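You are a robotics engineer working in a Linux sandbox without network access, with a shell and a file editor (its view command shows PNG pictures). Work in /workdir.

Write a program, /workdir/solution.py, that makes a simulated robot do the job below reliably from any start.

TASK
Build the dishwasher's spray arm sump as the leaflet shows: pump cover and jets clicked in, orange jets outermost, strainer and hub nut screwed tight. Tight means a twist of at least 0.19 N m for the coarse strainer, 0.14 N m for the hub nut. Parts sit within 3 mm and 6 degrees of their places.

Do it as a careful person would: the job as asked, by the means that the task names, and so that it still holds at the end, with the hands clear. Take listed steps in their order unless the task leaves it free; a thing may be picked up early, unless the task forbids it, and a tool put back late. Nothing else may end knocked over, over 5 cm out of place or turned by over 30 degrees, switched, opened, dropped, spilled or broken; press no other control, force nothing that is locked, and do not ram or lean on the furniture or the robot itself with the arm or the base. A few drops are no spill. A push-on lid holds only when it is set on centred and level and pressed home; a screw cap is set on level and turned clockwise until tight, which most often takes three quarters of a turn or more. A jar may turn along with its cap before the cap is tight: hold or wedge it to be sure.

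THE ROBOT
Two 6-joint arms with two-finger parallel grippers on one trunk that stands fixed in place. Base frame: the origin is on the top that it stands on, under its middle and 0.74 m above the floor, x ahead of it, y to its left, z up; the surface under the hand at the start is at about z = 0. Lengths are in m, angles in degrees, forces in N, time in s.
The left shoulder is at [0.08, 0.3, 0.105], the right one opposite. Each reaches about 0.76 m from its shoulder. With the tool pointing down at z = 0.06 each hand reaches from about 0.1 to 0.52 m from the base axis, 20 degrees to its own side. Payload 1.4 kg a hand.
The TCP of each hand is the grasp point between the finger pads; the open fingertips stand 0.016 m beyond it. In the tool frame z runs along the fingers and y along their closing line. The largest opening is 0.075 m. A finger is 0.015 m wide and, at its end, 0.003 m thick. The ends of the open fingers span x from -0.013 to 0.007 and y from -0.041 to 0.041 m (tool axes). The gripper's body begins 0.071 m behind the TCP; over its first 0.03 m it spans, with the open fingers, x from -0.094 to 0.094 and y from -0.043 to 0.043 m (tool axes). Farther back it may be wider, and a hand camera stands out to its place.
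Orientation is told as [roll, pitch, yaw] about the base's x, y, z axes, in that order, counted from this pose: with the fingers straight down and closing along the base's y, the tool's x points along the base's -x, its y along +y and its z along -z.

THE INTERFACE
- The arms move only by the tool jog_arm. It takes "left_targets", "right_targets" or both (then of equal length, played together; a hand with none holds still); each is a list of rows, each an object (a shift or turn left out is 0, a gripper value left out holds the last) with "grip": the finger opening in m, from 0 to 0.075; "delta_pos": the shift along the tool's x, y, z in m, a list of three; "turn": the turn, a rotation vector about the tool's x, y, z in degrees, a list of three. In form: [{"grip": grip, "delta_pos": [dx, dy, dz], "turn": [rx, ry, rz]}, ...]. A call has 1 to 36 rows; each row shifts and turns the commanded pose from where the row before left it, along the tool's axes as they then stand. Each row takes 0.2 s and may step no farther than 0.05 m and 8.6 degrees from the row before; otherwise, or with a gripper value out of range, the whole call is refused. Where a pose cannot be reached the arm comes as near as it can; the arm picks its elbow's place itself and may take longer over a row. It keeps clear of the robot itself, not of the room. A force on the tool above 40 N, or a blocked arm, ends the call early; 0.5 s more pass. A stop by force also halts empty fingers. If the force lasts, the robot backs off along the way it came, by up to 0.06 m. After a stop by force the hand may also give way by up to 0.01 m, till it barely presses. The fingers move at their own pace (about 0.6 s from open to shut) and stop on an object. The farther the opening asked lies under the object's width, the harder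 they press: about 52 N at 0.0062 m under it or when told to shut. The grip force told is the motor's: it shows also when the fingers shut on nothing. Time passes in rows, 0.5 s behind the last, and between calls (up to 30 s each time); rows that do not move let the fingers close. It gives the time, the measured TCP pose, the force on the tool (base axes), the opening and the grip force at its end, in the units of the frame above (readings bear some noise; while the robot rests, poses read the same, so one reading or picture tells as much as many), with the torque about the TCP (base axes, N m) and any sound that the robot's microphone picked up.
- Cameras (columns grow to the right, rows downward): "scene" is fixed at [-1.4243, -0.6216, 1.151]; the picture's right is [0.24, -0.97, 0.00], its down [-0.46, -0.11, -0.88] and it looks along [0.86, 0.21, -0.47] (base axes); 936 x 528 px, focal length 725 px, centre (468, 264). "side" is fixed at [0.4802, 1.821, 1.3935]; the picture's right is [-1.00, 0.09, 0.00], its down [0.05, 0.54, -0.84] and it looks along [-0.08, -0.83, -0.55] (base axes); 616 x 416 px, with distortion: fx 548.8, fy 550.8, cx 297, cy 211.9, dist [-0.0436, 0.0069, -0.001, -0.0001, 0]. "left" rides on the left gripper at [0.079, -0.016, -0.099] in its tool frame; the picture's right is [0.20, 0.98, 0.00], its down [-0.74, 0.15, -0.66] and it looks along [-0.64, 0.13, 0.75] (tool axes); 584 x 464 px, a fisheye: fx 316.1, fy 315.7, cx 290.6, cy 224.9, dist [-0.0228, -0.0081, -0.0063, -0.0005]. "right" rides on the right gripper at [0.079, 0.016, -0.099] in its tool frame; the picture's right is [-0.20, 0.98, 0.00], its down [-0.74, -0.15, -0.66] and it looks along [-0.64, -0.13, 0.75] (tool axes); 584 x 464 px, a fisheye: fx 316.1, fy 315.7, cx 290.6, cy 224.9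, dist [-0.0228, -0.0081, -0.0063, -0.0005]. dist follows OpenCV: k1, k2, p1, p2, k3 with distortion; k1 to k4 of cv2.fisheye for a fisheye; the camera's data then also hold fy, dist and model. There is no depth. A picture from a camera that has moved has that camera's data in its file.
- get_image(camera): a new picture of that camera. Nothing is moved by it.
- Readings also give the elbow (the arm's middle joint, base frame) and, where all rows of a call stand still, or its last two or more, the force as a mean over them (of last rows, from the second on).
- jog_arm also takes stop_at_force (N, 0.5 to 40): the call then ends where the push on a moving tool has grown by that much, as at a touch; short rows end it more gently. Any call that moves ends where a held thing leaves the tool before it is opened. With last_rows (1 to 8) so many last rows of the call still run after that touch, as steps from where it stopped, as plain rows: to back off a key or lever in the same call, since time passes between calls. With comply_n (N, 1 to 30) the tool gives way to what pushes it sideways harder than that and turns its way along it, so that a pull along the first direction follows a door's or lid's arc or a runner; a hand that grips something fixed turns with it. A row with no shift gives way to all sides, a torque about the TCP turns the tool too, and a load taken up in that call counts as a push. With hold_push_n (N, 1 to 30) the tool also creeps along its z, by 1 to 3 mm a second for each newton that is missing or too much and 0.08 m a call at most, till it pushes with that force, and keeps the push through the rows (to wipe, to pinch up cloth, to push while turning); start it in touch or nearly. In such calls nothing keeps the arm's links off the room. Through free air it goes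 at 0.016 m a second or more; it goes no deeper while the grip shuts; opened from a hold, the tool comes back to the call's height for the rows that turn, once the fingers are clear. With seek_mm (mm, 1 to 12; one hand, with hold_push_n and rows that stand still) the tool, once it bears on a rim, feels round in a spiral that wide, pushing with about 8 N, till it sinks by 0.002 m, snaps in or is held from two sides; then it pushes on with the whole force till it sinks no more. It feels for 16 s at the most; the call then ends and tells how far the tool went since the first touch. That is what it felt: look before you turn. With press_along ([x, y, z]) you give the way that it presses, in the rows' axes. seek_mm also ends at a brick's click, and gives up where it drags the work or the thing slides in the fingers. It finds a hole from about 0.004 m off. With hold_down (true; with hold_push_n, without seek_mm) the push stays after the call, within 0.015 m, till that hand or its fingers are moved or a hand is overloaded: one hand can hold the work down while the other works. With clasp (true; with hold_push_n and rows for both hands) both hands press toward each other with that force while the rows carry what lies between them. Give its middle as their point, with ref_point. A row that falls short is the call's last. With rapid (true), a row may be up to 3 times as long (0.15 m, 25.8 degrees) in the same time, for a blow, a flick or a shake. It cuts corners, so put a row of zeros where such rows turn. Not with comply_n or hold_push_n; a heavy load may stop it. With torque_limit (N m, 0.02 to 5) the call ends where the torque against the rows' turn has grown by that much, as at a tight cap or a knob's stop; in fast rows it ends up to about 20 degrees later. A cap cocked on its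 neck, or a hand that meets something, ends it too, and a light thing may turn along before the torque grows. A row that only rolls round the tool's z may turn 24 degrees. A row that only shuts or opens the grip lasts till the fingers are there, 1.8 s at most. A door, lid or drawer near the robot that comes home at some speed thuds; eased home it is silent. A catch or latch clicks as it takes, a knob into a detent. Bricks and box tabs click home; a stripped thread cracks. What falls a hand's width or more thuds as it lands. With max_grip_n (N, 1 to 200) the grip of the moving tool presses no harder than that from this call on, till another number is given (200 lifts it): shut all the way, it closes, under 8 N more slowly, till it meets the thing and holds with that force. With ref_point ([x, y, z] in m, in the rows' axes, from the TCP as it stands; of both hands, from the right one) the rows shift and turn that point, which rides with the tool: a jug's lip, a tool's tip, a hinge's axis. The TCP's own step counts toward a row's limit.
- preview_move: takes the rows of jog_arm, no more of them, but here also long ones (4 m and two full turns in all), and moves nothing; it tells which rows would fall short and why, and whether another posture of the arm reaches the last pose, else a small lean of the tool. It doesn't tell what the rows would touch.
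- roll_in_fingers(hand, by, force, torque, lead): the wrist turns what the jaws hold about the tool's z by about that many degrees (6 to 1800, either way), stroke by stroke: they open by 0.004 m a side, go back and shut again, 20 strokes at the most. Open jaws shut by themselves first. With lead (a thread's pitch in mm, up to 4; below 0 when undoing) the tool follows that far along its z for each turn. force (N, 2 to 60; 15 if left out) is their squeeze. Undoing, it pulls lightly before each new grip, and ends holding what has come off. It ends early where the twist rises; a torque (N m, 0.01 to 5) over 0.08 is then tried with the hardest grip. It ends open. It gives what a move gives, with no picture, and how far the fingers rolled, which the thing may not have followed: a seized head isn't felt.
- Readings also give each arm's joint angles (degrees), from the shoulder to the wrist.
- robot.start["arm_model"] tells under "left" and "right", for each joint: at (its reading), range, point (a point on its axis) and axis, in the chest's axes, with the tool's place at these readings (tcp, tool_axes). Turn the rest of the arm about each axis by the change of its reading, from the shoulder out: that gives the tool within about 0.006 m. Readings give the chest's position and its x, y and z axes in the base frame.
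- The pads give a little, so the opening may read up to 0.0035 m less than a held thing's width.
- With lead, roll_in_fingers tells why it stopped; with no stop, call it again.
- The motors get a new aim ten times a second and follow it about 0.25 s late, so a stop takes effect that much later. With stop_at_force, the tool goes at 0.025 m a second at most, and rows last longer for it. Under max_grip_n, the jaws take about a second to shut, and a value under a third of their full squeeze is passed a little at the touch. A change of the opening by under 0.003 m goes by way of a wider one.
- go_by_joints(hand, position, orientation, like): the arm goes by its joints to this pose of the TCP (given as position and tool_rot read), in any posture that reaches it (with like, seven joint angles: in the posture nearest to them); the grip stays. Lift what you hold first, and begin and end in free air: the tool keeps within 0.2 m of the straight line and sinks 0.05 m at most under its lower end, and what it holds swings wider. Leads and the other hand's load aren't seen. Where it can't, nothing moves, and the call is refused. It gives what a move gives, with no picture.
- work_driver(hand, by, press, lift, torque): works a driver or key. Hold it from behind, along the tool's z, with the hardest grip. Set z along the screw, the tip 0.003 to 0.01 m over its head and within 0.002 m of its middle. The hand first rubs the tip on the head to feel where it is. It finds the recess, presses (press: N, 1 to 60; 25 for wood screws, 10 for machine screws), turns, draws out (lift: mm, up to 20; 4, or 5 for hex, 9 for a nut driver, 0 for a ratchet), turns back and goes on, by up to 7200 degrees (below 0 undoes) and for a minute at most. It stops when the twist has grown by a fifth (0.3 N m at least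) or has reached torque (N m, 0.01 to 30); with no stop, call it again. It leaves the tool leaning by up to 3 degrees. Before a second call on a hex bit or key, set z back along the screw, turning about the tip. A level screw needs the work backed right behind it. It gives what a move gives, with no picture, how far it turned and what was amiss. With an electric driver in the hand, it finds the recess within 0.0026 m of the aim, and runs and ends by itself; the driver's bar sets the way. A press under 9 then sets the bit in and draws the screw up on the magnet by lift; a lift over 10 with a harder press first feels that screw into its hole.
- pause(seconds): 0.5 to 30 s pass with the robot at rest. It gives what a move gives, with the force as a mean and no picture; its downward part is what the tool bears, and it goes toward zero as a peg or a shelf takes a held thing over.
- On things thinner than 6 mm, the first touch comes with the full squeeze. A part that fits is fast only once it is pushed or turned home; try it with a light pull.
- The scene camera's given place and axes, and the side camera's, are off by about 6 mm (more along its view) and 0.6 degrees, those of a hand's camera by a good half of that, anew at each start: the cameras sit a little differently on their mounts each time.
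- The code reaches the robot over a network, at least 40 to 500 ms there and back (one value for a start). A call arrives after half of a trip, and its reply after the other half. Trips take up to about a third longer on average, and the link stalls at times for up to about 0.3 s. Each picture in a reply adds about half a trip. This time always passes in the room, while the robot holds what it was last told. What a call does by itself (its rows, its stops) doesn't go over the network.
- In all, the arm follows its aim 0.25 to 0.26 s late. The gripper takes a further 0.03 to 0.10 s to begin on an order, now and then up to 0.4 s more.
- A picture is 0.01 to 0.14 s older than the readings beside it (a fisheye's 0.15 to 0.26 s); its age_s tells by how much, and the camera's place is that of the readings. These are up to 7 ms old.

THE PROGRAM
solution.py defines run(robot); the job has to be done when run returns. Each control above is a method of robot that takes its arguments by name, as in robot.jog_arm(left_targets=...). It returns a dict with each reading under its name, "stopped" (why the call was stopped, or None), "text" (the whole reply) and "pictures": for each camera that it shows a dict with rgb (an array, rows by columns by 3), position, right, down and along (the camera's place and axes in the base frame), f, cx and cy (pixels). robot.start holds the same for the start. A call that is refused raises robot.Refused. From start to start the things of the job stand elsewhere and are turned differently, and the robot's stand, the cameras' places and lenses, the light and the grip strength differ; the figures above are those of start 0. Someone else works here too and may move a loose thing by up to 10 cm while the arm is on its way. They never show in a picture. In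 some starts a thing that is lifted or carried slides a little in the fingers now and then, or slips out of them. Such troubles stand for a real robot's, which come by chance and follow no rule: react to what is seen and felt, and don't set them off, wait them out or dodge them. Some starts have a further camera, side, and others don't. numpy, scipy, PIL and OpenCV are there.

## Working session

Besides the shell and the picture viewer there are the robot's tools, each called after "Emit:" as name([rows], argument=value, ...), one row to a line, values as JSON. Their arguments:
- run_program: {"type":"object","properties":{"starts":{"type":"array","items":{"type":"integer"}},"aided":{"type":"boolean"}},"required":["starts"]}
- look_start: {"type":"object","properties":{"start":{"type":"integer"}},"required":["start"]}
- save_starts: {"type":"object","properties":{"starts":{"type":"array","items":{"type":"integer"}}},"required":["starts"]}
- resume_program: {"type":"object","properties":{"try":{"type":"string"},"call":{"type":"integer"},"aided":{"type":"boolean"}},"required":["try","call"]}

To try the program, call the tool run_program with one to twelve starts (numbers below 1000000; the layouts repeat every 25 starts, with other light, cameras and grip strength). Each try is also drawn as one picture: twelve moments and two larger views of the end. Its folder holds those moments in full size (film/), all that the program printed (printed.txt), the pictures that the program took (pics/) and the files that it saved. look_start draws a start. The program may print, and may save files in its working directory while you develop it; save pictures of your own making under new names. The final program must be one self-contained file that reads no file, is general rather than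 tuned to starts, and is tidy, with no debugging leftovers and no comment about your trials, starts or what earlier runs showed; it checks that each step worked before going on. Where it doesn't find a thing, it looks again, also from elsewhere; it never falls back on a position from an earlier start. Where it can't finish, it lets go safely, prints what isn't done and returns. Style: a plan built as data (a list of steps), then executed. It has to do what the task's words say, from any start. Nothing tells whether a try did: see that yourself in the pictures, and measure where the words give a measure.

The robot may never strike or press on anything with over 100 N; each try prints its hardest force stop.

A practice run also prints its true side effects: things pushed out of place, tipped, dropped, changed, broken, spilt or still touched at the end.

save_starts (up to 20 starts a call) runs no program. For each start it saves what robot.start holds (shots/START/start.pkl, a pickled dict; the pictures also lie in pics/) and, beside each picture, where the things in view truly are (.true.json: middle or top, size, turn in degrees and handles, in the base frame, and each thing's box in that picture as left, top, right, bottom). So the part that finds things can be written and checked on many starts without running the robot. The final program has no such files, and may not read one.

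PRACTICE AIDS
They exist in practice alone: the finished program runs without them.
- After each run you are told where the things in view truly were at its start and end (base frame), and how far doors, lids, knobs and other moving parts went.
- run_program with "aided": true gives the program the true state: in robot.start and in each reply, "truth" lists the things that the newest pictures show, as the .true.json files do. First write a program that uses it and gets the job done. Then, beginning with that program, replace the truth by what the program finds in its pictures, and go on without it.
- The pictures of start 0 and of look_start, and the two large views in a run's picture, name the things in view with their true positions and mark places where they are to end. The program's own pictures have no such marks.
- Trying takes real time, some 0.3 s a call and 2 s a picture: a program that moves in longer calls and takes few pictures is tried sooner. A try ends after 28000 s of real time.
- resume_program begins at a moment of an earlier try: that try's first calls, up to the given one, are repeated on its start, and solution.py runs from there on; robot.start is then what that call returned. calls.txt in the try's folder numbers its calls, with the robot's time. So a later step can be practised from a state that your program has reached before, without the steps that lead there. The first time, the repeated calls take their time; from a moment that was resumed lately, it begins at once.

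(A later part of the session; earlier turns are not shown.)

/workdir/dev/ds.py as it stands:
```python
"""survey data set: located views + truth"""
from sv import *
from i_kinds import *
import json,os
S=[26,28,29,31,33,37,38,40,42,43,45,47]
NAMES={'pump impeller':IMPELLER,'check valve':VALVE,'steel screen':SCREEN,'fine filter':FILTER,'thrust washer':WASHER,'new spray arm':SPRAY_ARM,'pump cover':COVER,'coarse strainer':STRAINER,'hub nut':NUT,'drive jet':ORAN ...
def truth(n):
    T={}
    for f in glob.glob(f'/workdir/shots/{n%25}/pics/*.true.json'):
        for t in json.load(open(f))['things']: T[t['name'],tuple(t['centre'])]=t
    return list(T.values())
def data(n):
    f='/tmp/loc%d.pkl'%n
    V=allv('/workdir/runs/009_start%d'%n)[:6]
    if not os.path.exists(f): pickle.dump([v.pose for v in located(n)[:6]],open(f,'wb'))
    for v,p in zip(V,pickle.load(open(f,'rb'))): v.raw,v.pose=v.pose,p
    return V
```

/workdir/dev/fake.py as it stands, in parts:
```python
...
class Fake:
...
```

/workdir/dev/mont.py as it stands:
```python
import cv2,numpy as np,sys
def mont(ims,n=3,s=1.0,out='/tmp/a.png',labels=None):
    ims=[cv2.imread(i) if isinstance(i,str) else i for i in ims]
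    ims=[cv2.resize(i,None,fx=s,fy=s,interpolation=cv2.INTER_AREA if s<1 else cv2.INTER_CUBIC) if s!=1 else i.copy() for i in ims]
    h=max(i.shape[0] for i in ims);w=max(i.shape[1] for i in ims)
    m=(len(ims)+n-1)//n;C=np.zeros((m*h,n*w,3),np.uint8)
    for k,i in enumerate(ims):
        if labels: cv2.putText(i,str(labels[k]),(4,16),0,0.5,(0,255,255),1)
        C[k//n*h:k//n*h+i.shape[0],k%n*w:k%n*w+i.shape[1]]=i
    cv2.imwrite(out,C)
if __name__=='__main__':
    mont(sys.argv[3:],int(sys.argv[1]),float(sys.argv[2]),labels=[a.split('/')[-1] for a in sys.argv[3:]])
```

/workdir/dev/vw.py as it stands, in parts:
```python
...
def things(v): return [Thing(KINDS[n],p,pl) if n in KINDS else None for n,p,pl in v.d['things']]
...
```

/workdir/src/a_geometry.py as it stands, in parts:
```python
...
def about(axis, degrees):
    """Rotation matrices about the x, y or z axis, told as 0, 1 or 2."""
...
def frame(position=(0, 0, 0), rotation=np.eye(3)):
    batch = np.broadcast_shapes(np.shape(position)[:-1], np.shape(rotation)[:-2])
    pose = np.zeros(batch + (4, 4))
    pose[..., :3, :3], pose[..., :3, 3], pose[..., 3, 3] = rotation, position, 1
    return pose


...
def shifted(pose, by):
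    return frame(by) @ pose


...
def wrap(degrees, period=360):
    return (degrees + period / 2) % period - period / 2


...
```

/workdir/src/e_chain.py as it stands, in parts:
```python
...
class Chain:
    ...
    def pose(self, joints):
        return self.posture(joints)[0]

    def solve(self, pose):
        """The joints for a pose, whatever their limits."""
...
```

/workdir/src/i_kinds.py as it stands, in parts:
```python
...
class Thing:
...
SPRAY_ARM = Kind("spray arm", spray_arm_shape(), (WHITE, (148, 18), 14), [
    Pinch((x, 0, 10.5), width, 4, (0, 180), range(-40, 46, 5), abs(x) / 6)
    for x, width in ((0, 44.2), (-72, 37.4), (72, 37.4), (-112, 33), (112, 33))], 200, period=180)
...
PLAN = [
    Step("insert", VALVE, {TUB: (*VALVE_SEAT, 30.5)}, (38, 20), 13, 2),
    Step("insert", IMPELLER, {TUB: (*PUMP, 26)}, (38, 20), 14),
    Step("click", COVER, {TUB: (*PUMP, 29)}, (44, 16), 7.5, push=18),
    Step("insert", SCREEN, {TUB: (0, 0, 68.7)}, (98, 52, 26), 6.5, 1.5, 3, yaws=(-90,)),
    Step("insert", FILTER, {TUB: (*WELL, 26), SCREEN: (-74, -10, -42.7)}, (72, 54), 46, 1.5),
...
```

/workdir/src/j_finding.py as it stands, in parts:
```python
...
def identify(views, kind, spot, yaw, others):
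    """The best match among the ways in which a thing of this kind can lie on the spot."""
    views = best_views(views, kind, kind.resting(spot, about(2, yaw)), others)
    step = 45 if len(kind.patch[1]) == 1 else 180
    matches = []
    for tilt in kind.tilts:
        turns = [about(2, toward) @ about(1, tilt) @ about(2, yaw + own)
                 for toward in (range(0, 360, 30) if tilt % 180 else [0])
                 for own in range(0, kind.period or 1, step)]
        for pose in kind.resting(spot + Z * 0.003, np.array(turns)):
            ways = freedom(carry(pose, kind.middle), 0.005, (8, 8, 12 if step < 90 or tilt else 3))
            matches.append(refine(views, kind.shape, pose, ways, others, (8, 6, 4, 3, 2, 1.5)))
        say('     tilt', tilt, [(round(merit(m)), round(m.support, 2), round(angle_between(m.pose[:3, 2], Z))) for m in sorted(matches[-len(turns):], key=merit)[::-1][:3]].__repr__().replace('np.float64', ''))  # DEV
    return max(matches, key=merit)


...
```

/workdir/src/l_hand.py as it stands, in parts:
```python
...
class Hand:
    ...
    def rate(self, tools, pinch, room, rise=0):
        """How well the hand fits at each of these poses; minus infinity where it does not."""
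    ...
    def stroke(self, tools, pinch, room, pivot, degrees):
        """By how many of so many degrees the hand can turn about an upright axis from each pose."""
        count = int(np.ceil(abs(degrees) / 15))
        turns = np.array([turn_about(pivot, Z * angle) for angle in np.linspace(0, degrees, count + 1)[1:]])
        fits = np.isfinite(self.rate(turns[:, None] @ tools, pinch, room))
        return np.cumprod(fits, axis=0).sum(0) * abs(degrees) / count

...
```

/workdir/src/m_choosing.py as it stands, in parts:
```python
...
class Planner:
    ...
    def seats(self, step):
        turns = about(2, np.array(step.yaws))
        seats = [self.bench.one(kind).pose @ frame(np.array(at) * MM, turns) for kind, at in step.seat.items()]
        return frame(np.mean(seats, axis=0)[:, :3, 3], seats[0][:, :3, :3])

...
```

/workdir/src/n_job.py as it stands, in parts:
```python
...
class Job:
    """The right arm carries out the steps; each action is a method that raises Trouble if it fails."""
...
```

```bash
cd /workdir && sed -n "1570,1622p" runs/016_start120/dev.txt | grep -v "^  miss\|hold \|sight " | sed -E 's/hardest press[^|]*(\| stops so far: [0-9]+)?//; s/ T\[[^]]*\]//; s/ resid \[[^]]*\]//; s/\.0([] ])/\1/g; s/  */ /g' | cut -c1-170; cat dev/plantest.py; cat dev/fake.py
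```

```text
 c756 r t1304 [259.6 -360.5 53.8] w28.7 g0 F [0.6 1.9 3.2] lag [-0.2 1.1 0.8 -0.8 0.9 0.5] 
 look 757 0.59 51 moved [0.9 0.5 0.4] [0 -0.1 0.2] 
 c758 r t1306 [261.8 -359.6 51.6] w28.7 g0 F [0 1 2.4] lag [-0.4 1.8 0.5 -0.5 0.9 0.1] 
 c759 r t1307 [260 -358.9 48.2] w28.7 g0 F [1.6 1.7 2.5] lag [-0.4 0.6 0.9 -0.9 0.6 -0.6] 
 c760 r t1308 [260.5 -357.7 48.3] w14.3 g36 F [0.1 1.6 4.6] lag [-0.4 0.7 0.8 -0.8 0.2 -0.4] {'max_grip_n': 40} 
 c761 r t1310 [257.6 -357.9 59.2] w14.3 g37 F [0 0.9 -3.8] lag [-0.3 -0.3 -1.7 1.1 0.2 -0.4] 
 look 762 0.61 45 moved [-0.3 0.1 -0.2] [0 0 -0] TRUE [261 -355 44] tilt 0 yaw -90 err [-1.2 -8.8 -0]
seat 48.33 joints [33 31 44.7 85.8 -16.3 -41.7]
 c763 r t1314 [440.9 -74.3 189] w14.3 g36 F [-6.8 -4.9 -5.6] lag [-0.2 2.2 -3.3 1.9 0.8 0.9] 
 look 764 0.70 115 moved [-0.8 1 0.9] [0.1 -0 0.1] TRUE [451 -69 175] tilt 4 yaw -42 err [-3.8 -5.2 0.2]
 seat off [-8.6 -1.2 37.9] [1.6 -2 1.7]
 c765 r t1317 [449 -69.4 175.9] w14.3 g37 F [-7.3 -4.8 -4.8] lag [-0 1.1 -0.4 0.9 -1 -1.2] 
 c766 r t1319 [450.8 -71.2 167.2] w14.3 g37 F [-7.8 -5.1 -6.2] lag [-0.4 0.1 1 -0.4 -0.5 -0.3] 
 c767 r t1320 [450.4 -70.5 168.2] w14.3 g36 F [-8.4 -6 -6.6] lag [-0.3 1.2 1 0.8 -0.8 -0.6] 
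 c768 r t1321 [450.3 -70.4 168.3] w14.3 g36 F [-4.3 -3.4 -2.5] lag [-0.3 1.1 1 0.9 -0.8 -0.8] 
 c769 r t1322 [450.4 -70.3 168.4] w14.3 g36 F [-3.5 -2.1 -1.6] lag [-0.3 1.1 0.9 0.9 -0.7 -0.6] 
 c770 r t1323 [450.4 -70.5 168.2] w14.3 g37 F [-0.7 -0.9 -0.1] lag [-0.3 1.1 0.6 1.1 -0.8 -0.9] 
 look 771 0.73 154 moved [-0.4 0.4 1] [0.1 -0 0.1] TRUE [461 -67 154] tilt 1 yaw -49 err [-4.1 -5.2 0.2]
 seat off [-0.1 0.3 17.4] [0.5 0.7 -5.4]
 c772 r t1325 [450.6 -69.9 166.7] w14.3 g37 F [-4.1 -2.4 -0.7] lag [-0.3 1.5 0.9 0.7 -0.7 1] 
 c773 r t1326 [450.6 -70.2 164.8] w14.3 g37 F [-1.2 -0.8 -0.2] lag [-0.3 1.3 0.7 0.6 -0.8 0.6] 
 c774 r t1328 [451.3 -70.1 153.1] w14.3 g36 F [-3.6 -2.6 -1.2] lag [-0.3 0.8 0.6 0.5 -0.7 0.9] 
 probe got 1.13
 c775 r t1330 [451.7 -69.8 148] w14.3 g36 F [-3.8 -2.5 -1.3] lag [-0.3 0.6 0.9 0.6 -1 -0.7] heard: snap
 down -4.00
 c776 r t1331 [452.6 -69.4 151.3] w14.3 g37 F [-7.9 -4.9 -4.3] lag [-0 -0.1 0.9 -0.4 0 -0] heard: pop
 look 777 0.75 170 moved [-0 0.3 0.7] [0.1 -0 0.1] TRUE [462 -67 136] tilt 1 yaw -54 err [-3.6 -5.2 0.8]
 seat off [0.9 -0.1 0.6] [0.2 2.4 -9.9]
 c778 r t1332 [453.3 -69 154.2] w14.3 g37 F [-9 -6.7 -5] lag [-0 0.1 0.5 -0.1 0.1 -0] 
 c779 r t1334 [454.5 -68.1 157.7] w28.5 g0 F [1.8 1.4 1.7] lag [0 0.1 1.2 -0.2 -0.1 -0.1] {'max_grip_n': 200} 
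TROUBLE the arm cannot reach that far
===== click blue jet 1
"""offline planning test on true layouts"""
from ds import *
from fake import Fake
import n_job,m_choosing,devlog,time,os
from n_job import *
os.chdir('/tmp');L=[]
m_choosing.say=lambda *a:L.append(' '.join(devlog.fmt(x) for x in a))
for n in [int(x) for x in sys.argv[1].split(',')]:
    job=Job(Fake(0));b=job.bench;V=data(n)
    for t in b.things[1:]: t.pose=J
    b.located=True;b.find_loose(V)
    for step in PLAN[:9]:
        ts=[t for t in b.loose() if t.kind is step.kind]
        if not ts: ts=[Thing(SCREEN,frame((.373,.195,.027),about(2,0)))];b.things+=ts
        t=ts[0];o=[];t0=time.time()
        for k in range(4):
            L.clear()
            if job.planner.best_grasp(t,step):
                if o: print(n,t.kind.name,o,'then',L,'%.1fs'%(time.time()-t0))
                break
            L.clear()
            try: h,pose,(pinch,tool)=job.planner.best_lay(t,step)
            except Trouble as e: print(n,t.kind.name,o,e,t.middle.round(3),t.pose[:3,2].round(2));break
            o.append('axis %s '%t.pose[:3,2].round(2)+L[-1]+' w%.0f pick z %s put z %s'%(pinch.width*1000,(t.pose@tool)[:3,2].round(2),(pose@tool)[:3,2].round(2)))
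            tilt=angle_between(pose[:3,2],Z);st=0 if tilt<46 else min(t.kind.tilts,key=lambda r:abs(r-90))
            t.pose=t.kind.resting(carry(pose,t.kind.middle)*[1,1,0]+Z*carry(pose,t.kind.corners)[:,2].min(),spin(unit(swing(Z,pose[:3,2]))*(st-tilt))@pose[:3,:3])
        else: print(n,t.kind.name,'FAIL',o)
        t.pose=job.planner.seats(step)[0];t.placed=True
"""kinematic stand-in, only to catch crashes before a real run"""
from fit import *
from e_chain import *
class Fake:
    class Refused(Exception): pass
    def __init__(s,n):
        s.start=pickle.load(open(f'/workdir/shots/{n}/start.pkl','rb'));s.T={h:tool_reading(s.start,h) for h in('left','right')}
        s.M={h:inverse(s.T[h])@camera_pose(s.start['pictures'][h]) for h in s.T};s.w=dict(left=.075,right=.075);s.t=0
    def reply(s):
        r=dict(stopped=None,text='',time=s.t)
        for h,T in s.T.items():
            r.update({h+'_position':T[:3,3],h+'_tool_rot':Rotation.from_matrix(T[:3,:3]@FINGERS_DOWN).as_euler('xyz',degrees=True),h+'_gripper_width':s.w[h],h+'_grip_force':0,h+'_contact_force':[0,0,0],h+'_wrist_torque':[0,0,0]})
        return r
    def jog_arm(s,**k):
        for h in s.T:
            rows=k.get(h+'_targets',[]);assert len(rows)<=36
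            for r in rows:
                d,t=r.get('delta_pos',[0,0,0]),r.get('turn',[0,0,0]);assert np.linalg.norm(d)<=.05 and np.linalg.norm(t)<=8.6,r
                s.T[h]=s.T[h]@frame(d,spin(t));s.w[h]=r.get('grip',s.w[h]);s.t+=.2
        s.t+=.5;return s.reply()
    def get_image(s,camera):
        p=dict(s.start['pictures'][camera]);C=s.T[camera]@s.M[camera];p.update(position=C[:3,3],right=C[:3,0],down=C[:3,1],along=C[:3,2]);return dict(pictures={camera:p})
```

```bash
cd /workdir && ls runs/016_start120 | head; sed -n '760,766p' runs/016_start120/calls.txt | cut -c1-400; wc runs/016_start120/calls.txt; grep "^  miss" <(sed -n "1580,1614p" runs/016_start120/dev.txt)
```

```text
calls.txt
dev.txt
film
film.png
pics
printed.txt
solution.py
v
760 1308.2 s jog_arm
761 1309.6 s jog_arm
762 1309.8 s get_image
763 1314.3 s jog_arm
764 1314.6 s get_image
765 1316.8 s jog_arm
766 1318.7 s jog_arm
  954  3816 19788 runs/016_start120/calls.txt
  miss [0.2 -2.0 -8.8 -0.2 -0.1 -1.1] way [-1.0 1.0 -1.0 1.0 -1.0 -1.0] fr [3.6 11.1 7.6 8.1 8.0 6.5]
  miss [-1.1 0.8 0.0 0.7 -0.9 3.1] way [-1.0 1.0 -1.0 1.0 -1.0 -1.0] fr [3.6 11.1 7.6 8.1 8.0 6.5]
  miss [-0.7 0.0 -0.9 -0.0 -0.8 4.8] way [-1.0 1.0 -1.0 1.0 -1.0 -1.0] fr [3.6 11.1 7.6 8.1 8.0 6.5]
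  miss [-0.6 -0.1 -1.0 -0.1 -0.8 5.2] way [-1.0 1.0 -1.0 1.0 -1.0 -1.0] fr [3.6 11.1 7.6 8.1 8.0 6.5]
  miss [-0.7 -0.2 -1.1 -0.2 -0.7 5.5] way [-1.0 1.0 -1.0 1.0 -1.0 -1.0] fr [3.6 11.1 7.6 8.1 8.0 6.5]
  miss [-0.7 0.0 -1.0 -0.2 -0.7 5.6] way [-1.0 1.0 -1.0 1.0 -1.0 -1.0] fr [3.6 11.1 7.6 8.1 8.0 6.5]
  miss [0.1 -0.3 -6.4 -0.5 -0.7 5.4] way [-1.0 1.0 -1.0 1.0 -1.0 -1.0] fr [3.6 11.1 7.6 8.1 8.0 6.5]
  miss [-0.1 -0.2 -3.9 -0.3 -1.0 5.4] way [-1.0 1.0 -1.0 1.0 -1.0 1.0] fr [3.6 11.1 7.6 8.1 8.0 6.9]
  miss [0.1 0.2 -1.9 0.0 -1.3 5.0] way [-1.0 1.0 -1.0 1.0 -1.0 1.0] fr [3.6 11.1 7.6 8.1 8.0 6.9]
```

```bash
cd /workdir && cp -r src old/src_016 && cat > /tmp/fork.py <<'E'
from ds import *
from fake import Fake
import n_job,m_choosing,devlog,time,os
from n_job import *
os.chdir('/tmp')
job=Job(Fake(0));b=job.bench;ch=job.arm.chain
print(ch.low.round(1),ch.high.round(1),ch.links,ch.shoulder,ch.wrist)
for t in b.things[1:]: t.pose=J
for step in PLAN[:9]:
    b.things.append(Thing(step.kind,job.planner.seats(step)[0],True))
arm=b.one(SPRAY_ARM);pivot=arm.pose[:3,3]
room=b.room(arm)
for yaw in range(0,180,15):
    arm.pose=frame(pivot,about(2,yaw));off=wrap(90-yaw,180) or 3
    o=[]
    for pinch in SPRAY_ARM.pinches[1:]:
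        sc=job.hand.rate(arm.pose@pinch.tools,pinch,room);tools=pinch.tools[sc>0];sc=sc[sc>0]
        if len(tools):
            r=job.hand.stroke(arm.pose@tools,pinch,room,pivot,off);k=(r+sc).argmax()
            o.append('x%d n%d reach %d sc %d'%(pinch.centre[0]*1000,len(tools),r[k],sc[k]))
    print(yaw,off,o)
d=pickle.load(open('/workdir/runs/016_start120/v/0777.pkl','rb'));print(d['joints'].round(1),ch.solve(ch.pose(d['joints'])@BACK).round(1),ch.solve(shifted(ch.pose(d['joints']),Z*.007)@BACK).round(1))
E
dev/py /tmp/fork.py
```

```text
[-148.   -88.     8.   -74.2  -88.  -118. ] [173.  118.  161.2 101.8  88.  118. ] [0.3 0.3 0.1] [0.  0.1] [-0.  -0.  -0.2]
0 -90.0 ['x-72 n8 reach 30 sc 57', 'x72 n5 reach 45 sc 56', 'x-112 n8 reach 30 sc 57', 'x112 n4 reach 60 sc 48']
15 75.0 ['x-72 n8 reach 60 sc 56', 'x72 n5 reach 75 sc 55', 'x-112 n9 reach 60 sc 56', 'x112 n4 reach 75 sc 46']
30 60.0 ['x-72 n8 reach 45 sc 56', 'x72 n5 reach 60 sc 55', 'x-112 n8 reach 45 sc 56', 'x112 n4 reach 60 sc 51']
45 45.0 ['x-72 n8 reach 30 sc 56', 'x72 n5 reach 45 sc 55', 'x-112 n8 reach 30 sc 56', 'x112 n4 reach 45 sc 55']
60 30.0 ['x-72 n7 reach 15 sc 56', 'x72 n5 reach 30 sc 55', 'x-112 n13 reach 15 sc 56', 'x112 n4 reach 30 sc 55']
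75 15.0 ['x-72 n11 reach 0 sc 56', 'x72 n4 reach 15 sc 55', 'x-112 n11 reach 0 sc 54', 'x112 n4 reach 15 sc 55']
90 3 ['x72 n7 reach 3 sc 55', 'x112 n4 reach 3 sc 53']
105 -15.0 []
120 -30.0 ['x-72 n2 reach 0 sc 47', 'x-112 n2 reach 0 sc 44']
135 -45.0 ['x-72 n8 reach 15 sc 48', 'x72 n3 reach 0 sc 52', 'x-112 n4 reach 15 sc 48']
150 -60.0 ['x-72 n5 reach 15 sc 56', 'x72 n13 reach 15 sc 55', 'x-112 n4 reach 30 sc 48', 'x112 n14 reach 0 sc 56']
165 -75.0 ['x-72 n5 reach 30 sc 56', 'x72 n7 reach 15 sc 57', 'x-112 n4 reach 45 sc 46', 'x112 n8 reach 15 sc 57']
[ 33.1  42.9  24.8  99.4 -19.2 -54.3] [ 34.4  51.    2.3 114.2 -19.5 -55.6] [ 34.4  51.5   0.  116.  -19.5 -55.6]
```

```bash
cd /workdir && dev/tp 016 | cut -c1-900; for s in 101 104 122; do echo "-- $s"; grep -nE -A12 "^TROUBLE" runs/016_start$s/dev.txt | grep -E "TROUBLE|  look |  sump |spot tub" | sed -E 's/ resid.*//; s/\.0([] ])/\1/g; s/  */ /g' | cut -c1-110 | head -24; done
```

```text
016_start100: ivalve: iimpeller:t87 ccover:t128 iscreen:t169 ifilter:t235 sstrainer:t309 iwasher:t443 iarm:t494 snut:t537 cjet:t974 aarm:t1021 cjet:t1042 cjet:t1090 cjet:t1139 cjet:t1186 cjet:t1235 [the orange jet does not sit in its place] cjet1:t1280 [the sump is nowhere to be seen] cjet2:t1345 [the sump is nowhere to be seen] cjet3:t1416 aarm:t1579 END t1609 cpu 171.69
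016_start101: ivalve: iimpeller:t92 ccover:t164 iscreen:t206 ifilter:t260 sstrainer:t310 iwasher:t600 iarm:t656 snut:t702 cjet:t1156 [the place for the part is not where it was] cjet1:t1176 [the blue jet has left the fingers] cjet2:t1216 aarm:t1313 cjet:t1332 cjet:t1380 cjet:t1423 [no blue jet is to be seen] cjet1:t1423 [no blue jet is to be seen] cjet2:t1466 [no blue jet is to be seen] cjet3:t1515 [no blue jet is to be seen] cjet4:t1562 [no blue jet is to be seen] END t1621 cpu 178.28
016_start104: ivalve: iimpeller:t80 [the fingers do not get round the impeller] iimpeller1:t147 [the fingers do not get round the impeller] iimpeller2:t235 [the fingers do not get round the impeller] iimpeller3:t318 ccover:t440 iscreen:t488 ifilter:t545 sstrainer:t596 [the coarse strainer cannot be set in as it is held] sstrainer1:t661 iwasher:t833 iarm:t907 snut:t946 cjet:t1356 aarm:t1396 cjet:t1417 cjet:t1477 cjet:t1520 [the arm cannot reach that far] cjet1:t1563 [the blue jet does not sit in its place] cjet2:t1594 cjet:t1737 cjet:t1780 [the orange jet has left the fingers] cjet1:t1798 [the place for the part is not where it was] cjet2:t1852 aarm:t1896 [the spray arm is not where it was] aarm1:t1918 [the spray arm is not where it was] aarm2:t1942 [the spray arm is not where it was] aarm3:t1966 [the spray arm is not where it was] aarm4:t1991 [the spray arm is not where it was] END t2019
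016_start109: ivalve: iimpeller:t86 ccover:t132 iscreen:t174 [the arm cannot reach that far] iscreen1:t174 [the arm cannot reach that far] iscreen2:t193 [the arm cannot reach that far] iscreen3:t214 [the arm cannot reach that far] iscreen4:t235 [the arm cannot reach that far] END t260 cpu 40.21
016_start114: ivalve: iimpeller:t81 ccover:t121 iscreen:t204 ifilter:t266 sstrainer:t331 iwasher:t469 iarm:t546 snut:t591 cjet:t1013 aarm:t1059 cjet:t1080 cjet:t1129 cjet:t1169 cjet:t1242 cjet:t1287 aarm:t1376 END t1406 cpu 85.29
016_start117: ivalve: iimpeller:t85 ccover:t147 [the pump cover is not where it was] ccover1:t157 iscreen:t232 [the arm cannot reach that far] iscreen1:t232 [the arm cannot reach that far] iscreen2:t278 [the arm cannot reach that far] iscreen3:t278 [the arm cannot reach that far] iscreen4:t278 [the arm cannot reach that far] END t300 cpu 49.37
016_start120: ivalve: iimpeller:t112 ccover:t149 iscreen:t221 [the arm cannot reach that far] iscreen1:t221 [the arm cannot reach that far] iscreen2:t268 ifilter:t340 sstrainer:t406 iwasher:t628 iarm:t677 snut:t720 cjet:t1121 aarm:t1163 cjet:t1187 cjet:t1235 cjet:t1292 [the arm cannot reach that far] cjet1:t1334 [the blue jet does not sit in its place] cjet2:t1361 cjet:t1444 cjet:t1486 aarm:t1554 END t1560 cpu 120.60
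016_start122: ivalve: iimpeller:t88 ccover:t149 iscreen:t190 ifilter:t250 sstrainer:t289 iwasher:t421 iarm:t474 snut:t513 [the hub nut does not sit in its place] snut1:t928 [the hub nut does not sit in its place] snut2:t1062 [the hub nut is not where it was] snut3:t1115 [the hub nut is not where it was] snut4:t1168 [the hub nut is not where it was] END t1228 cpu 109.15
-- 101
1444:TROUBLE the place for the part is not where it was
1448- look 672 0.50 139 moved [0.2 -0.7 -0.7] [-0.2 -0 0.2]
1449- spot tub 0.40 [597.5 -262.5 0] 0
1450- sump 0.21 85 [607.9 -267.9 0.1] -169.69
1451- spot tub 0.32 [577.5 12.5 0] 132
1452- sump 0.14 52 [571.6 30.2 0.2] 135.03
1453- spot tub 0.23 [597.5 -75 0] 0
1454- sump 0.21 80 [614.1 -61.9 -0.2] 170.68
1511:TROUBLE the blue jet has left the fingers
1515- look 690 0.55 214 moved [1.6 -1 -0.3] [-0.2 -0.2 -0.1]
1516- look 691 0.55 210 moved [0.2 0.2 -0] [0.1 0.1 -0]
1518- look 693 0.61 155 moved [-0 -0.3 0.6] [0 -0 -0]
1520- look 695 0.71 127 moved [0 -0.7 0.1] [-0.1 0 -0.1]
1522- look 697 0.75 103 moved [-1.5 1.2 1.2] [0.4 0.1 0.3]
1806:TROUBLE no blue jet is to be seen
1809- look 844 0.66 161 moved [0.2 -2.2 -0.6] [-0.4 -0.1 0.1]
1810- look 845 0.65 157 moved [0.5 0.6 0.3] [0.2 0.1 -0.1]
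1812- look 847 0.67 158 moved [0.8 -0 1.1] [0.1 -0.2 -0.1]
1814- look 849 0.70 150 moved [-0.3 0 0.5] [0 -0 0]
1816- look 851 0.78 107 moved [0.2 0.1 0.8] [0.2 -0.2 -0]
1818- look 853 0.72 152 moved [-0.4 0.2 -0.3] [0.1 0.2 0.1]
1850:TROUBLE no blue jet is to be seen
1853- look 879 0.66 158 moved [0.1 -0.4 -0.2] [-0.2 -0.1 0.1]
1854- look 880 0.69 164 moved [0.1 0.1 0.2] [0.1 0.1 -0.1]
-- 104
228:TROUBLE the fingers do not get round the impeller
231- look 80 0.82 830 moved [-0.9 -0.2 -0.8] [-0.3 0.2 0]
233- look 82 0.81 530 moved [0.2 -0.2 0.1] [-0.1 -0.1 -0]
235- look 84 0.74 279 moved [0.3 0 -0.1] [0 -0.1 0]
237- look 86 0.63 91 moved [0.3 -0.3 -0.7] [-0.2 -0 -0]
239- look 88 0.86 560 moved [-0.9 0.1 0.1] [0 0 0.1]
333:TROUBLE the fingers do not get round the impeller
336- look 132 0.83 886 moved [-0.5 -0.2 -0.1] [-0.1 0 -0]
338- look 134 0.78 504 moved [0.1 0.2 0.4] [-0 -0.1 0.1]
340- look 136 0.76 300 moved [0.2 -0.2 -0.7] [-0.1 0 -0]
342- look 138 0.63 87 moved [0.7 -0.3 -0.6] [-0.1 -0 -0.1]
344- look 140 0.84 555 moved [-0.5 -0.1 0.8] [-0 -0.1 0]
437:TROUBLE the fingers do not get round the impeller
440- look 183 0.82 847 moved [-0.5 -0.1 -0.2] [-0 0.2 -0]
442- look 185 0.80 517 moved [0.2 0.2 0] [-0 -0.1 0.1]
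444- look 187 0.74 277 moved [-0.2 -0.1 0] [0 -0 0]
446- look 189 0.68 117 moved [0.7 0 -0.6] [-0.1 -0 -0.1]
448- look 191 0.84 548 moved [-0.4 0 0.9] [-0.1 -0.2 0.1]
890:TROUBLE the coarse strainer cannot be set in as it is held
894- look 407 0.77 231 moved [-0.8 -0.6 -0.2] [-0.2 -0.1 0.1]
899- look 409 0.78 149 moved [0.9 -1.7 -2] [-0.3 0.1 -0.3]
902- look 411 0.67 115 moved [0.1 -0.6 -0.6] [-0.2 -0.1 0]
1886:TROUBLE the arm cannot reach that far
1889- look 908 0.70 165 moved [0.6 -0.3 0.1] [-0 -0 0.2]
-- 122
1119:TROUBLE the hub nut does not sit in its place
1122- look 531 0.58 203 moved [-1.8 1.5 0.9] [0 0.1 0.4]
1123- look 532 0.57 199 moved [-0 0.2 0.4] [0.1 0.1 -0.1]
1125- look 534 0.67 217 moved [0.4 0.2 -0] [0 0.1 -0]
1127- look 536 0.71 160 moved [-0.1 -0.2 0.7] [0 -0 -0.1]
1129- look 538 0.79 128 moved [-0.5 0.9 1.2] [0.3 -0 0]
1131- look 540 0.63 168 moved [-2.4 1 -0.5] [0.1 0.4 0.1]
1317:TROUBLE the hub nut does not sit in its place
1320- look 632 0.32 113 moved [0 0 0] [0 0 0]
1321- spot tub 0.36 [612.5 -220 0] 6
1322- sump 0.23 85 [611.2 -243.3 3.2] -170.46
1323- spot tub 0.35 [415 -160 0] 6
1324- sump 0.32 110 [427.5 -153.4 0.1] 0.08
1325- spot tub 0.23 [605 -85 0] 6
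1326- sump 0.26 116 [599.9 -93.7 -0] -170.45
1328- look 634 0.46 99 moved [0 0 0] [0 0 0]
1329- spot tub 0.48 [592.5 -22.5 0] 66
1392:TROUBLE the hub nut is not where it was
1395- look 662 0.29 97 moved [0 0 0] [0 0 0]
1396- spot tub 0.36 [607.5 -205 0] 6
1397- sump 0.21 81 [601.2 -203.5 1] -170.18
1398- spot tub 0.35 [405 -160 0] 174
1399- sump 0.30 103 [441.8 -153.4 3.5] -12.36
1400- spot tub 0.26 [597.5 -87.5 0] 0
```

```bash
cd /workdir && cat dev/vw.py && dev/py dev/vw.py 016_start101 844 672 && echo ok
```

```text
"""vw.py run n n n ... : draws the believed things on logged views"""
from fit import *
from i_kinds import *
import i_kinds
from mont import mont
KINDS={k.name:k for k in vars(i_kinds).values() if isinstance(k,Kind)}
def R(s): return glob.glob('/workdir/runs/%s*'%s)[0]
def things(v): return [Thing(KINDS[n],p,pl) if n in KINDS else None for n,p,pl in v.d['things']]
def show(v,s=1.3,plain=False,box=None,gamma=.8):
    T=things(v);h=v.d['held']
    sol=[t.solid for i,t in enumerate(T) if t and i!=h]
    im=draw(v,[] if plain else [(Group(sol),np.eye(4))],s,gamma=gamma)
    if h is not None and not plain:
        f=v.free.copy();v.free[:]=True;cover_up(v,[carry(v.d['tool'],p) for p in gripper_pieces(round(v.d['opening']/MM))])
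        e=v.visible(*T[h].solid,[(Group(sol),np.eye(4))]);v.free=f
        if len(e.point):
            for p in v.project(carry(T[h].pose,e.point)): cv2.circle(im,tuple(int(round(((q+.5)*s-.5)*16)) for q in p),16,(255,0,255),-1,cv2.LINE_AA,4)
    if box: im=im[int(box[1]*s):int(box[3]*s),int(box[0]*s):int(box[2]*s)]
    return np.ascontiguousarray(im)
if __name__=='__main__':
    r=R(sys.argv[1]);a=sys.argv[2:];plain='p' in a;zoom='z' in a;ns=[int(x) for x in a if x.isdigit()]
    mont([show(lv(r,n),2.4 if zoom else 1.15,plain,(170,70,420,290) if zoom else None) for n in ns],3 if zoom and len(ns)>4 else 2,labels=ns)
python3.13: can't open file '/workdir/dev/dev/vw.py': [Errno 2] No such file or directory
```

View /tmp/a.png

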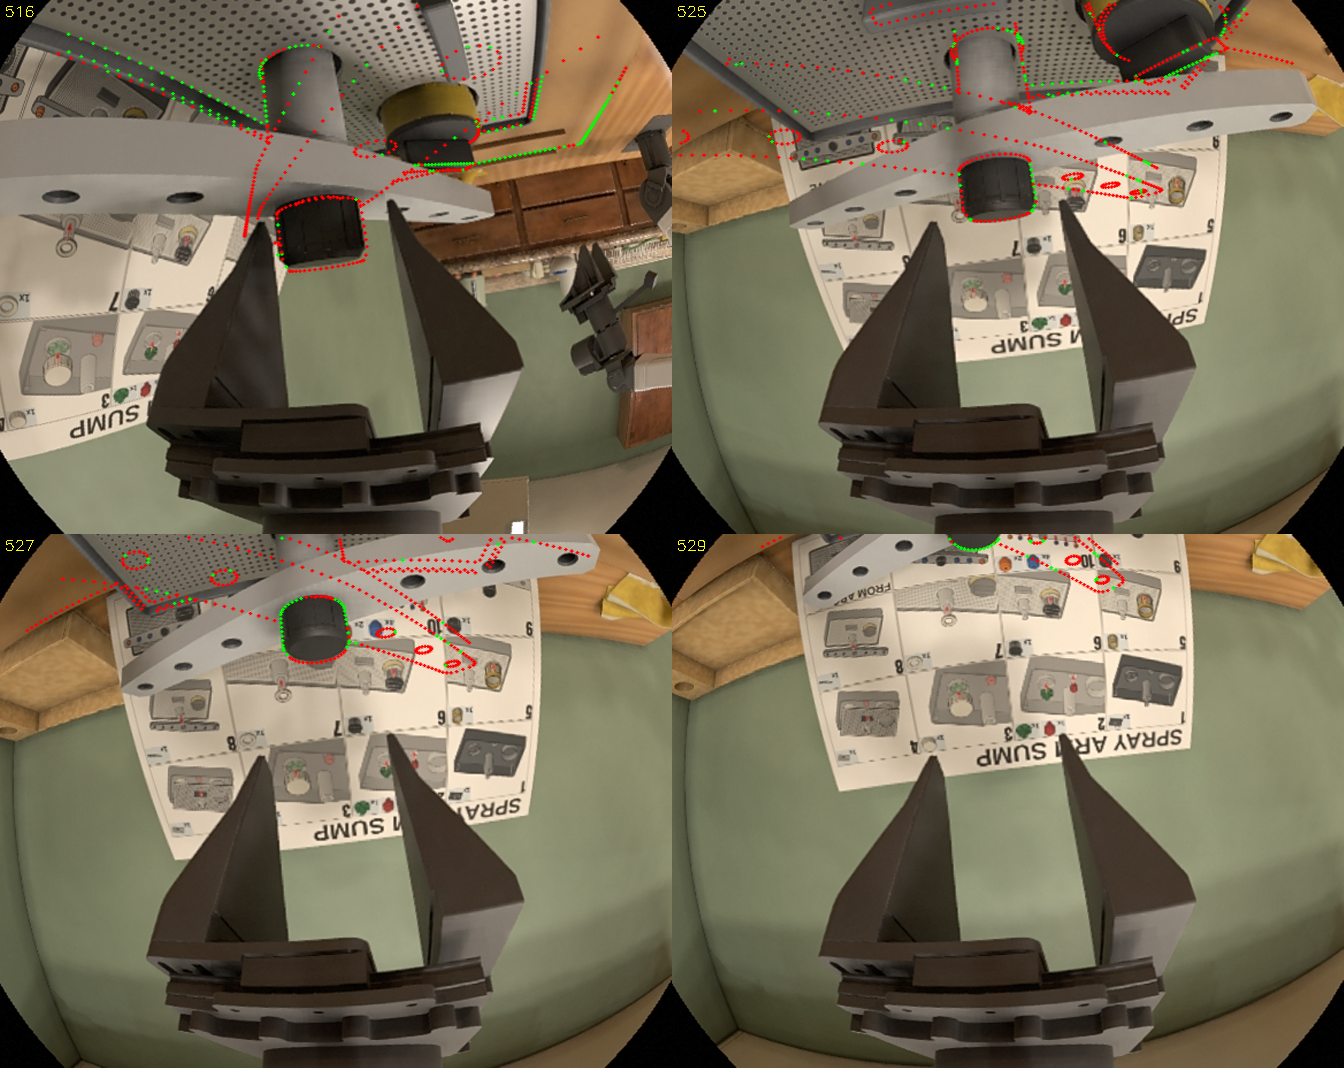

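```bash
cd /workdir && dev/py vw.py 016_start101 844 672 690 908 2>&1 | tail -1; dev/py vw.py 016_start101 844 672 && echo ok
```

```text
ok
```

View /tmp/a.png

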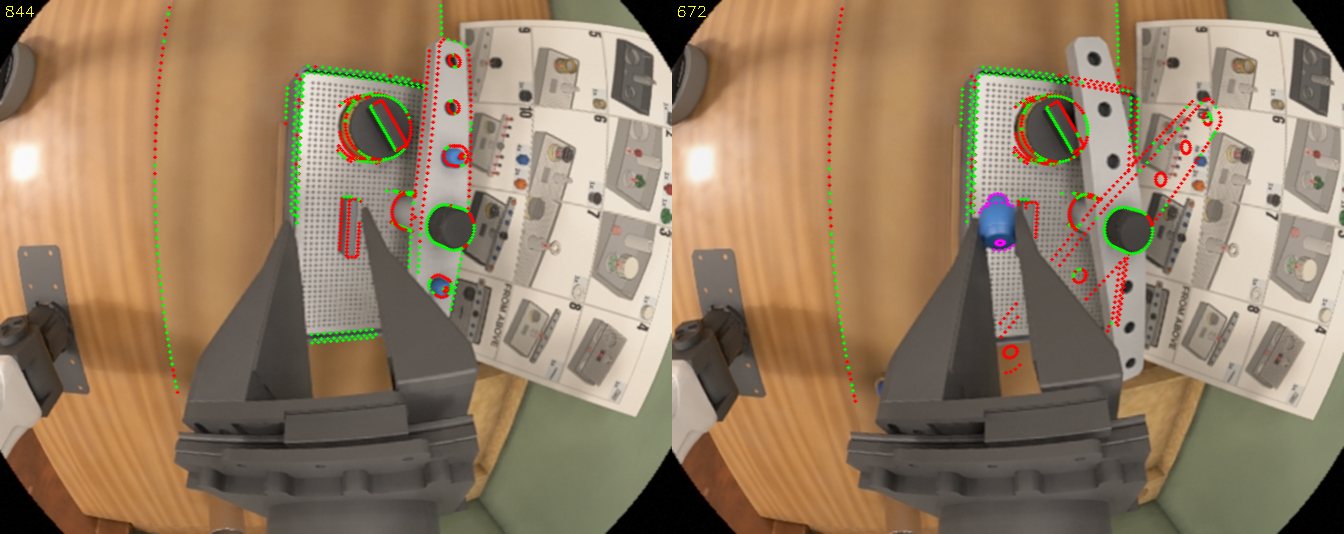

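```bash
cd /workdir && dev/py vw.py 016_start101 851 853 847 849 && echo ok
```

```text
ok
```

View /tmp/a.png

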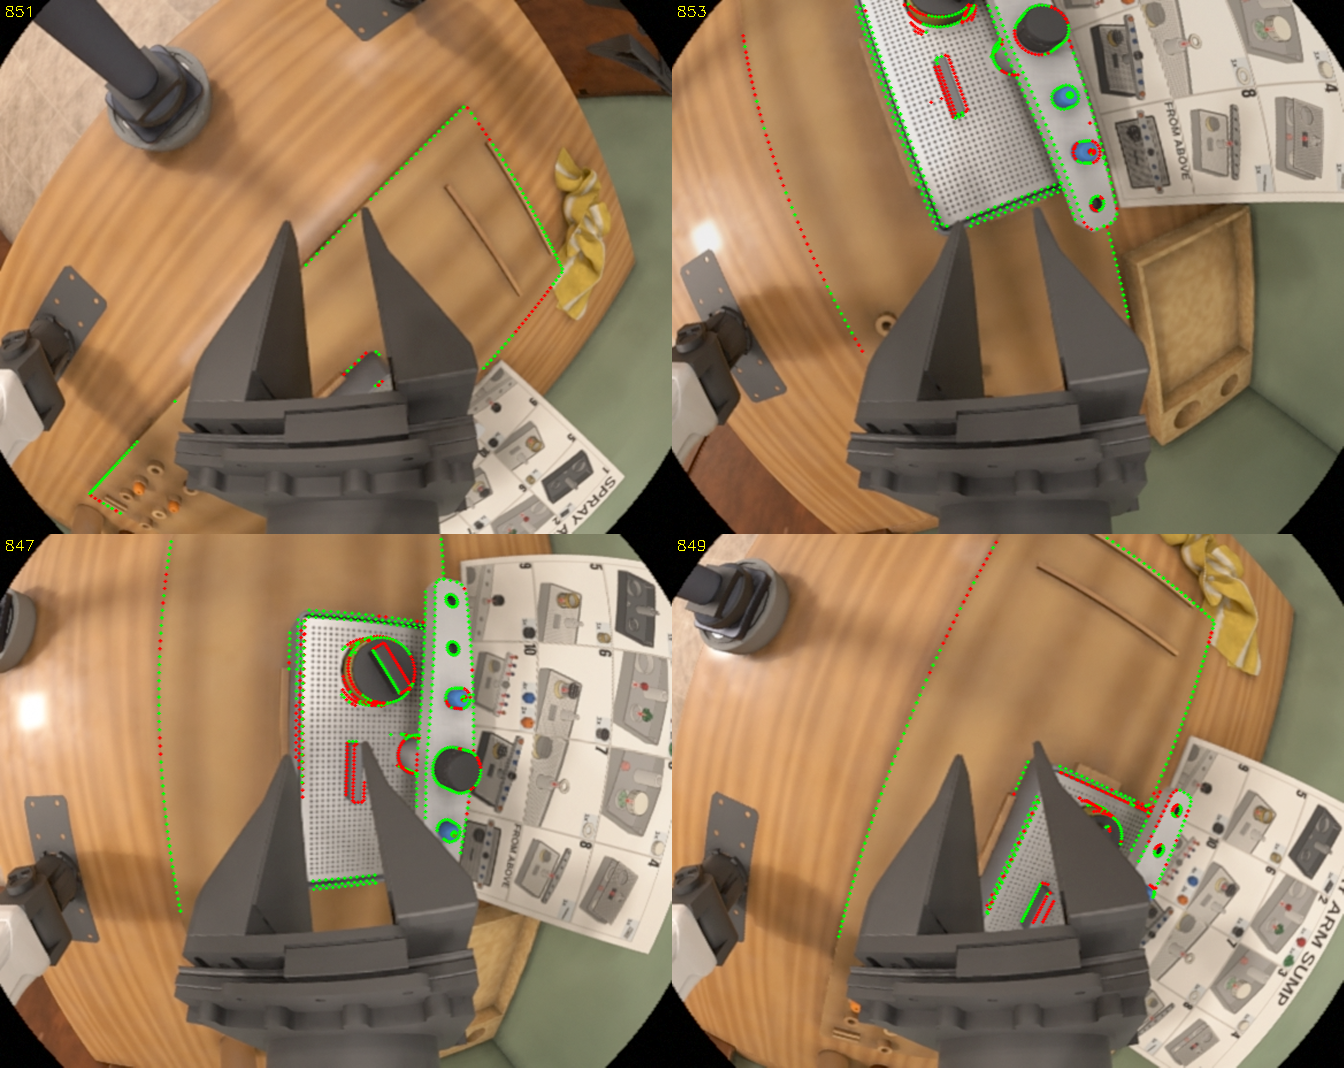

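```bash
cd /workdir && for s in 100 101 104 114 120; do echo "$s: $(awk '/===== click blue/{on=1} on&&/sight spray arm/{printf "%s/%s ", $4,$5}' runs/016_start$s/dev.txt | sed 's/0\././g' | cut -c1-420)"; done; grep -h -B1 SEATED runs/016_start1{00,01,04,14,20,22}/dev.txt | awk '/sight/{k=$2 $3} /SEATED/{a[k]=a[k] " " $2","$3","$4} END{for(k in a) print k, substr(a[k],1,330)}'; cat > /tmp/ff.py <<'E'
from ds import *
import re,glob
from fake import Fake
from n_job import *
for f in glob.glob('/workdir/runs/016_*/dev.txt'):
    st=None;mx={}
    for l in open(f):
        if l.startswith('====='): st=l.split()[-2]
        m=re.match(r'    c\d+ r t\d+ \[(.*?)\] w(\S+) g(\d+) F \[(.*?)\]',l)
        if m and int(m[3])<3:
            F=np.linalg.norm([float(x) for x in m[4].split()]);mx[st]=max(mx.get(st,0),round(F))
    print(f[-12:-8],mx)
E
dev/py /tmp/ff.py | sed 's/np.float64//g'
```

```text
100: .71/157 .62/105 .57/93 .69/107 .77/158 .84/149 .77/125 .67/97 .85/201 .84/187 .67/140 .91/107 .85/91 .57/46 .82/102 .79/87 .67/59 .74/125 .68/115 .53/79 .72/131 .67/115 .68/116 .61/85 .65/121 .75/119 
101: .25/63 .85/231 .83/216 .79/169 .84/211 .81/174 .86/220 .81/200 .80/200 .81/202 .68/157 .82/158 .78/141 .51/84 
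104: .75/201 .69/175 .53/128 .72/175 .77/192 .81/206 .75/187 .73/180 .57/130 .80/187 .79/173 .61/125 .82/93 .75/70 .44/33 .81/171 .75/146 .73/152 .73/154 .73/145 .71/144 .75/155 .77/150 .53/96 .72/137 .73/104 .54/63 .33/34 .50/59 .05/2 .09/6 .23/14 0/0 0/0 0/0 0/0 0/0 
114: .68/96 .72/91 .43/47 .67/104 .82/211 .82/208 .76/187 .61/140 .78/191 .77/178 .61/128 .77/87 .69/59 .70/65 .74/64 .53/39 .76/140 .75/118 .62/78 .71/59 .74/55 .76/57 .73/56 .69/53 .74/57 .74/55 .59/40 .43/24 .57/42 .57/44 
120: .71/158 .67/104 .61/79 .72/98 .77/192 .77/197 .73/182 .55/125 .81/191 .81/178 .81/181 .53/108 .74/163 .72/153 .66/122 .78/170 .77/158 .78/157 .50/93 .79/140 .81/117 .61/64 .75/121 .75/119 .72/112 .66/89 .45/61 .55/88 
coarsestrainer  [1.0,0.9,1.4] [2.2,-1.1,-0.1] [-0.2,1.6,0.3] [-0.3,1.2,-0.4] [1.6,1.4,0.7] [0.6,1.3,0.0]
thrustwasher  [-1.0,-0.1,1.2] [-0.2,-0.8,0.8] [-0.1,-0.2,0.6] [0.0,0.1,0.6] [-0.2,-0.5,1.0] [-0.4,-0.3,1.0]
hubnut  [-0.7,-0.8,-0.1] [3.5,-2.5,1.9] [3.6,-3.2,0.0] [-0.1,-1.2,0.1] [1.3,0.2,0.2] [-0.6,-0.2,-0.2] [0.8,-0.0,0.9] [4.0,-3.9,1.6] [4.1,-3.7,0.7] [2.1,-4.4,2.4]
impeller0.62  [-0.8,0.5,0.3]
orangejet  [1.9,1.1,1.8] [1.3,4.8,-0.8] [0.7,4.9,-1.8] [0.2,3.8,-0.6] [-0.7,-1.1,-1.1] [1.9,-0.4,2.0] [-0.3,-1.3,-2.0] [0.8,-0.3,1.7] [-2.0,2.3,0.6] [1.2,0.5,1.8] [-1.7,-1.0,1.0]
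pumpcover  [-0.1,-0.3,-0.6] [-0.4,-0.5,-1.3] [-0.3,-0.5,-1.5] [-0.2,-0.3,-1.3] [-0.3,-0.2,-1.3] [-0.1,-0.4,-1.7]
impeller0.63  [-0.6,-0.3,0.8] [-0.3,-0.2,0.5]
bluejet  [0.6,0.4,1.1] [0.1,-0.2,-0.3] [2.7,-1.1,0.4] [0.5,1.3,0.9] [0.5,-1.2,0.9] [0.5,0.7,0.6] [0.7,-1.0,1.6] [1.0,-2.1,0.5] [1.0,1.2,0.6] [1.8,-2.1,0.4] [-0.3,-1.0,2.4] [1.6,-0.3,2.0] [1.5,2.5,0.9] [0.5,-0.6,-1.2] [1.6,-0.2,1.1] [-0.1,1.2,2.3] [0.5,0.7,0.2] [-1.7,0.3,-2.2] [1.2,0.3,3.1] [1.8,0.2,2.7]
checkvalve  [0.2,-0.6,-1.4] [-0.9,-0.1,-0.9] [-0.1,0.2,-0.7] [-0.0,-0.3,-0.5] [0.5,0.9,-0.2] [-0.5,0.5,-0.9]
steelscreen  [-0.1,-0.4,-0.8] [0.3,1.0,-0.9] [2.3,1.6,-1.0] [2.5,-0.8,-1.0] [-0.4,-0.3,-0.7] [0.4,-0.3,-0.8]
impeller0.66  [-0.6,-0.4,0.7]
impeller0.67  [-0.1,-0.4,0.2]
sprayarm  [0.3,-0.0,-0.2] [0.7,0.2,-0.2] [-0.2,-0.5,0.0] [-1.2,0.3,0.3] [0.0,-0.4,-0.1] [-0.4,-0.5,0.5]
impeller0.68  [-0.7,0.1,1.1]
finefilter  [-0.5,-0.4,0.1] [-1.2,0.5,0.7] [-0.9,-1.1,0.3] [-0.5,-0.4,0.1] [-0.6,-0.8,0.7] [0.4,-0.6,0.9]
t101 {'valve': 6, 'impeller': 8, 'cover': 4, 'screen': 11, 'filter': 8, 'strainer': 15, 'washer': 7, 'arm': 9, 'nut': 10, 'jet': 8}
t109 {'valve': 7, 'impeller': 10, 'cover': 6, 'screen': 6}
t100 {'valve': 8, 'impeller': 12, 'cover': 5, 'screen': 12, 'filter': 9, 'strainer': 9, 'washer': 6, 'arm': 11, 'nut': 10, 'jet': 10}
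t117 {'valve': 7, 'impeller': 8, 'cover': 6, 'screen': 12}
t122 {'valve': 7, 'impeller': 9, 'cover': 4, 'screen': 11, 'filter': 9, 'strainer': 10, 'washer': 6, 'arm': 5, 'nut': 12}
t104 {'valve': 7, 'impeller': 7, 'cover': 6, 'screen': 11, 'filter': 8, 'strainer': 10, 'washer': 6, 'arm': 7, 'nut': 9, 'jet': 11}
t120 {'valve': 6, 'impeller': 5, 'cover': 8, 'screen': 12, 'filter': 10, 'strainer': 10, 'washer': 5, 'arm': 6, 'nut': 9, 'jet': 10}
t114 {'valve': 7, 'impeller': 5, 'cover': 6, 'screen': 12, 'filter': 8, 'strainer': 8, 'washer': 5, 'arm': 12, 'nut': 9, 'jet': 5}
```

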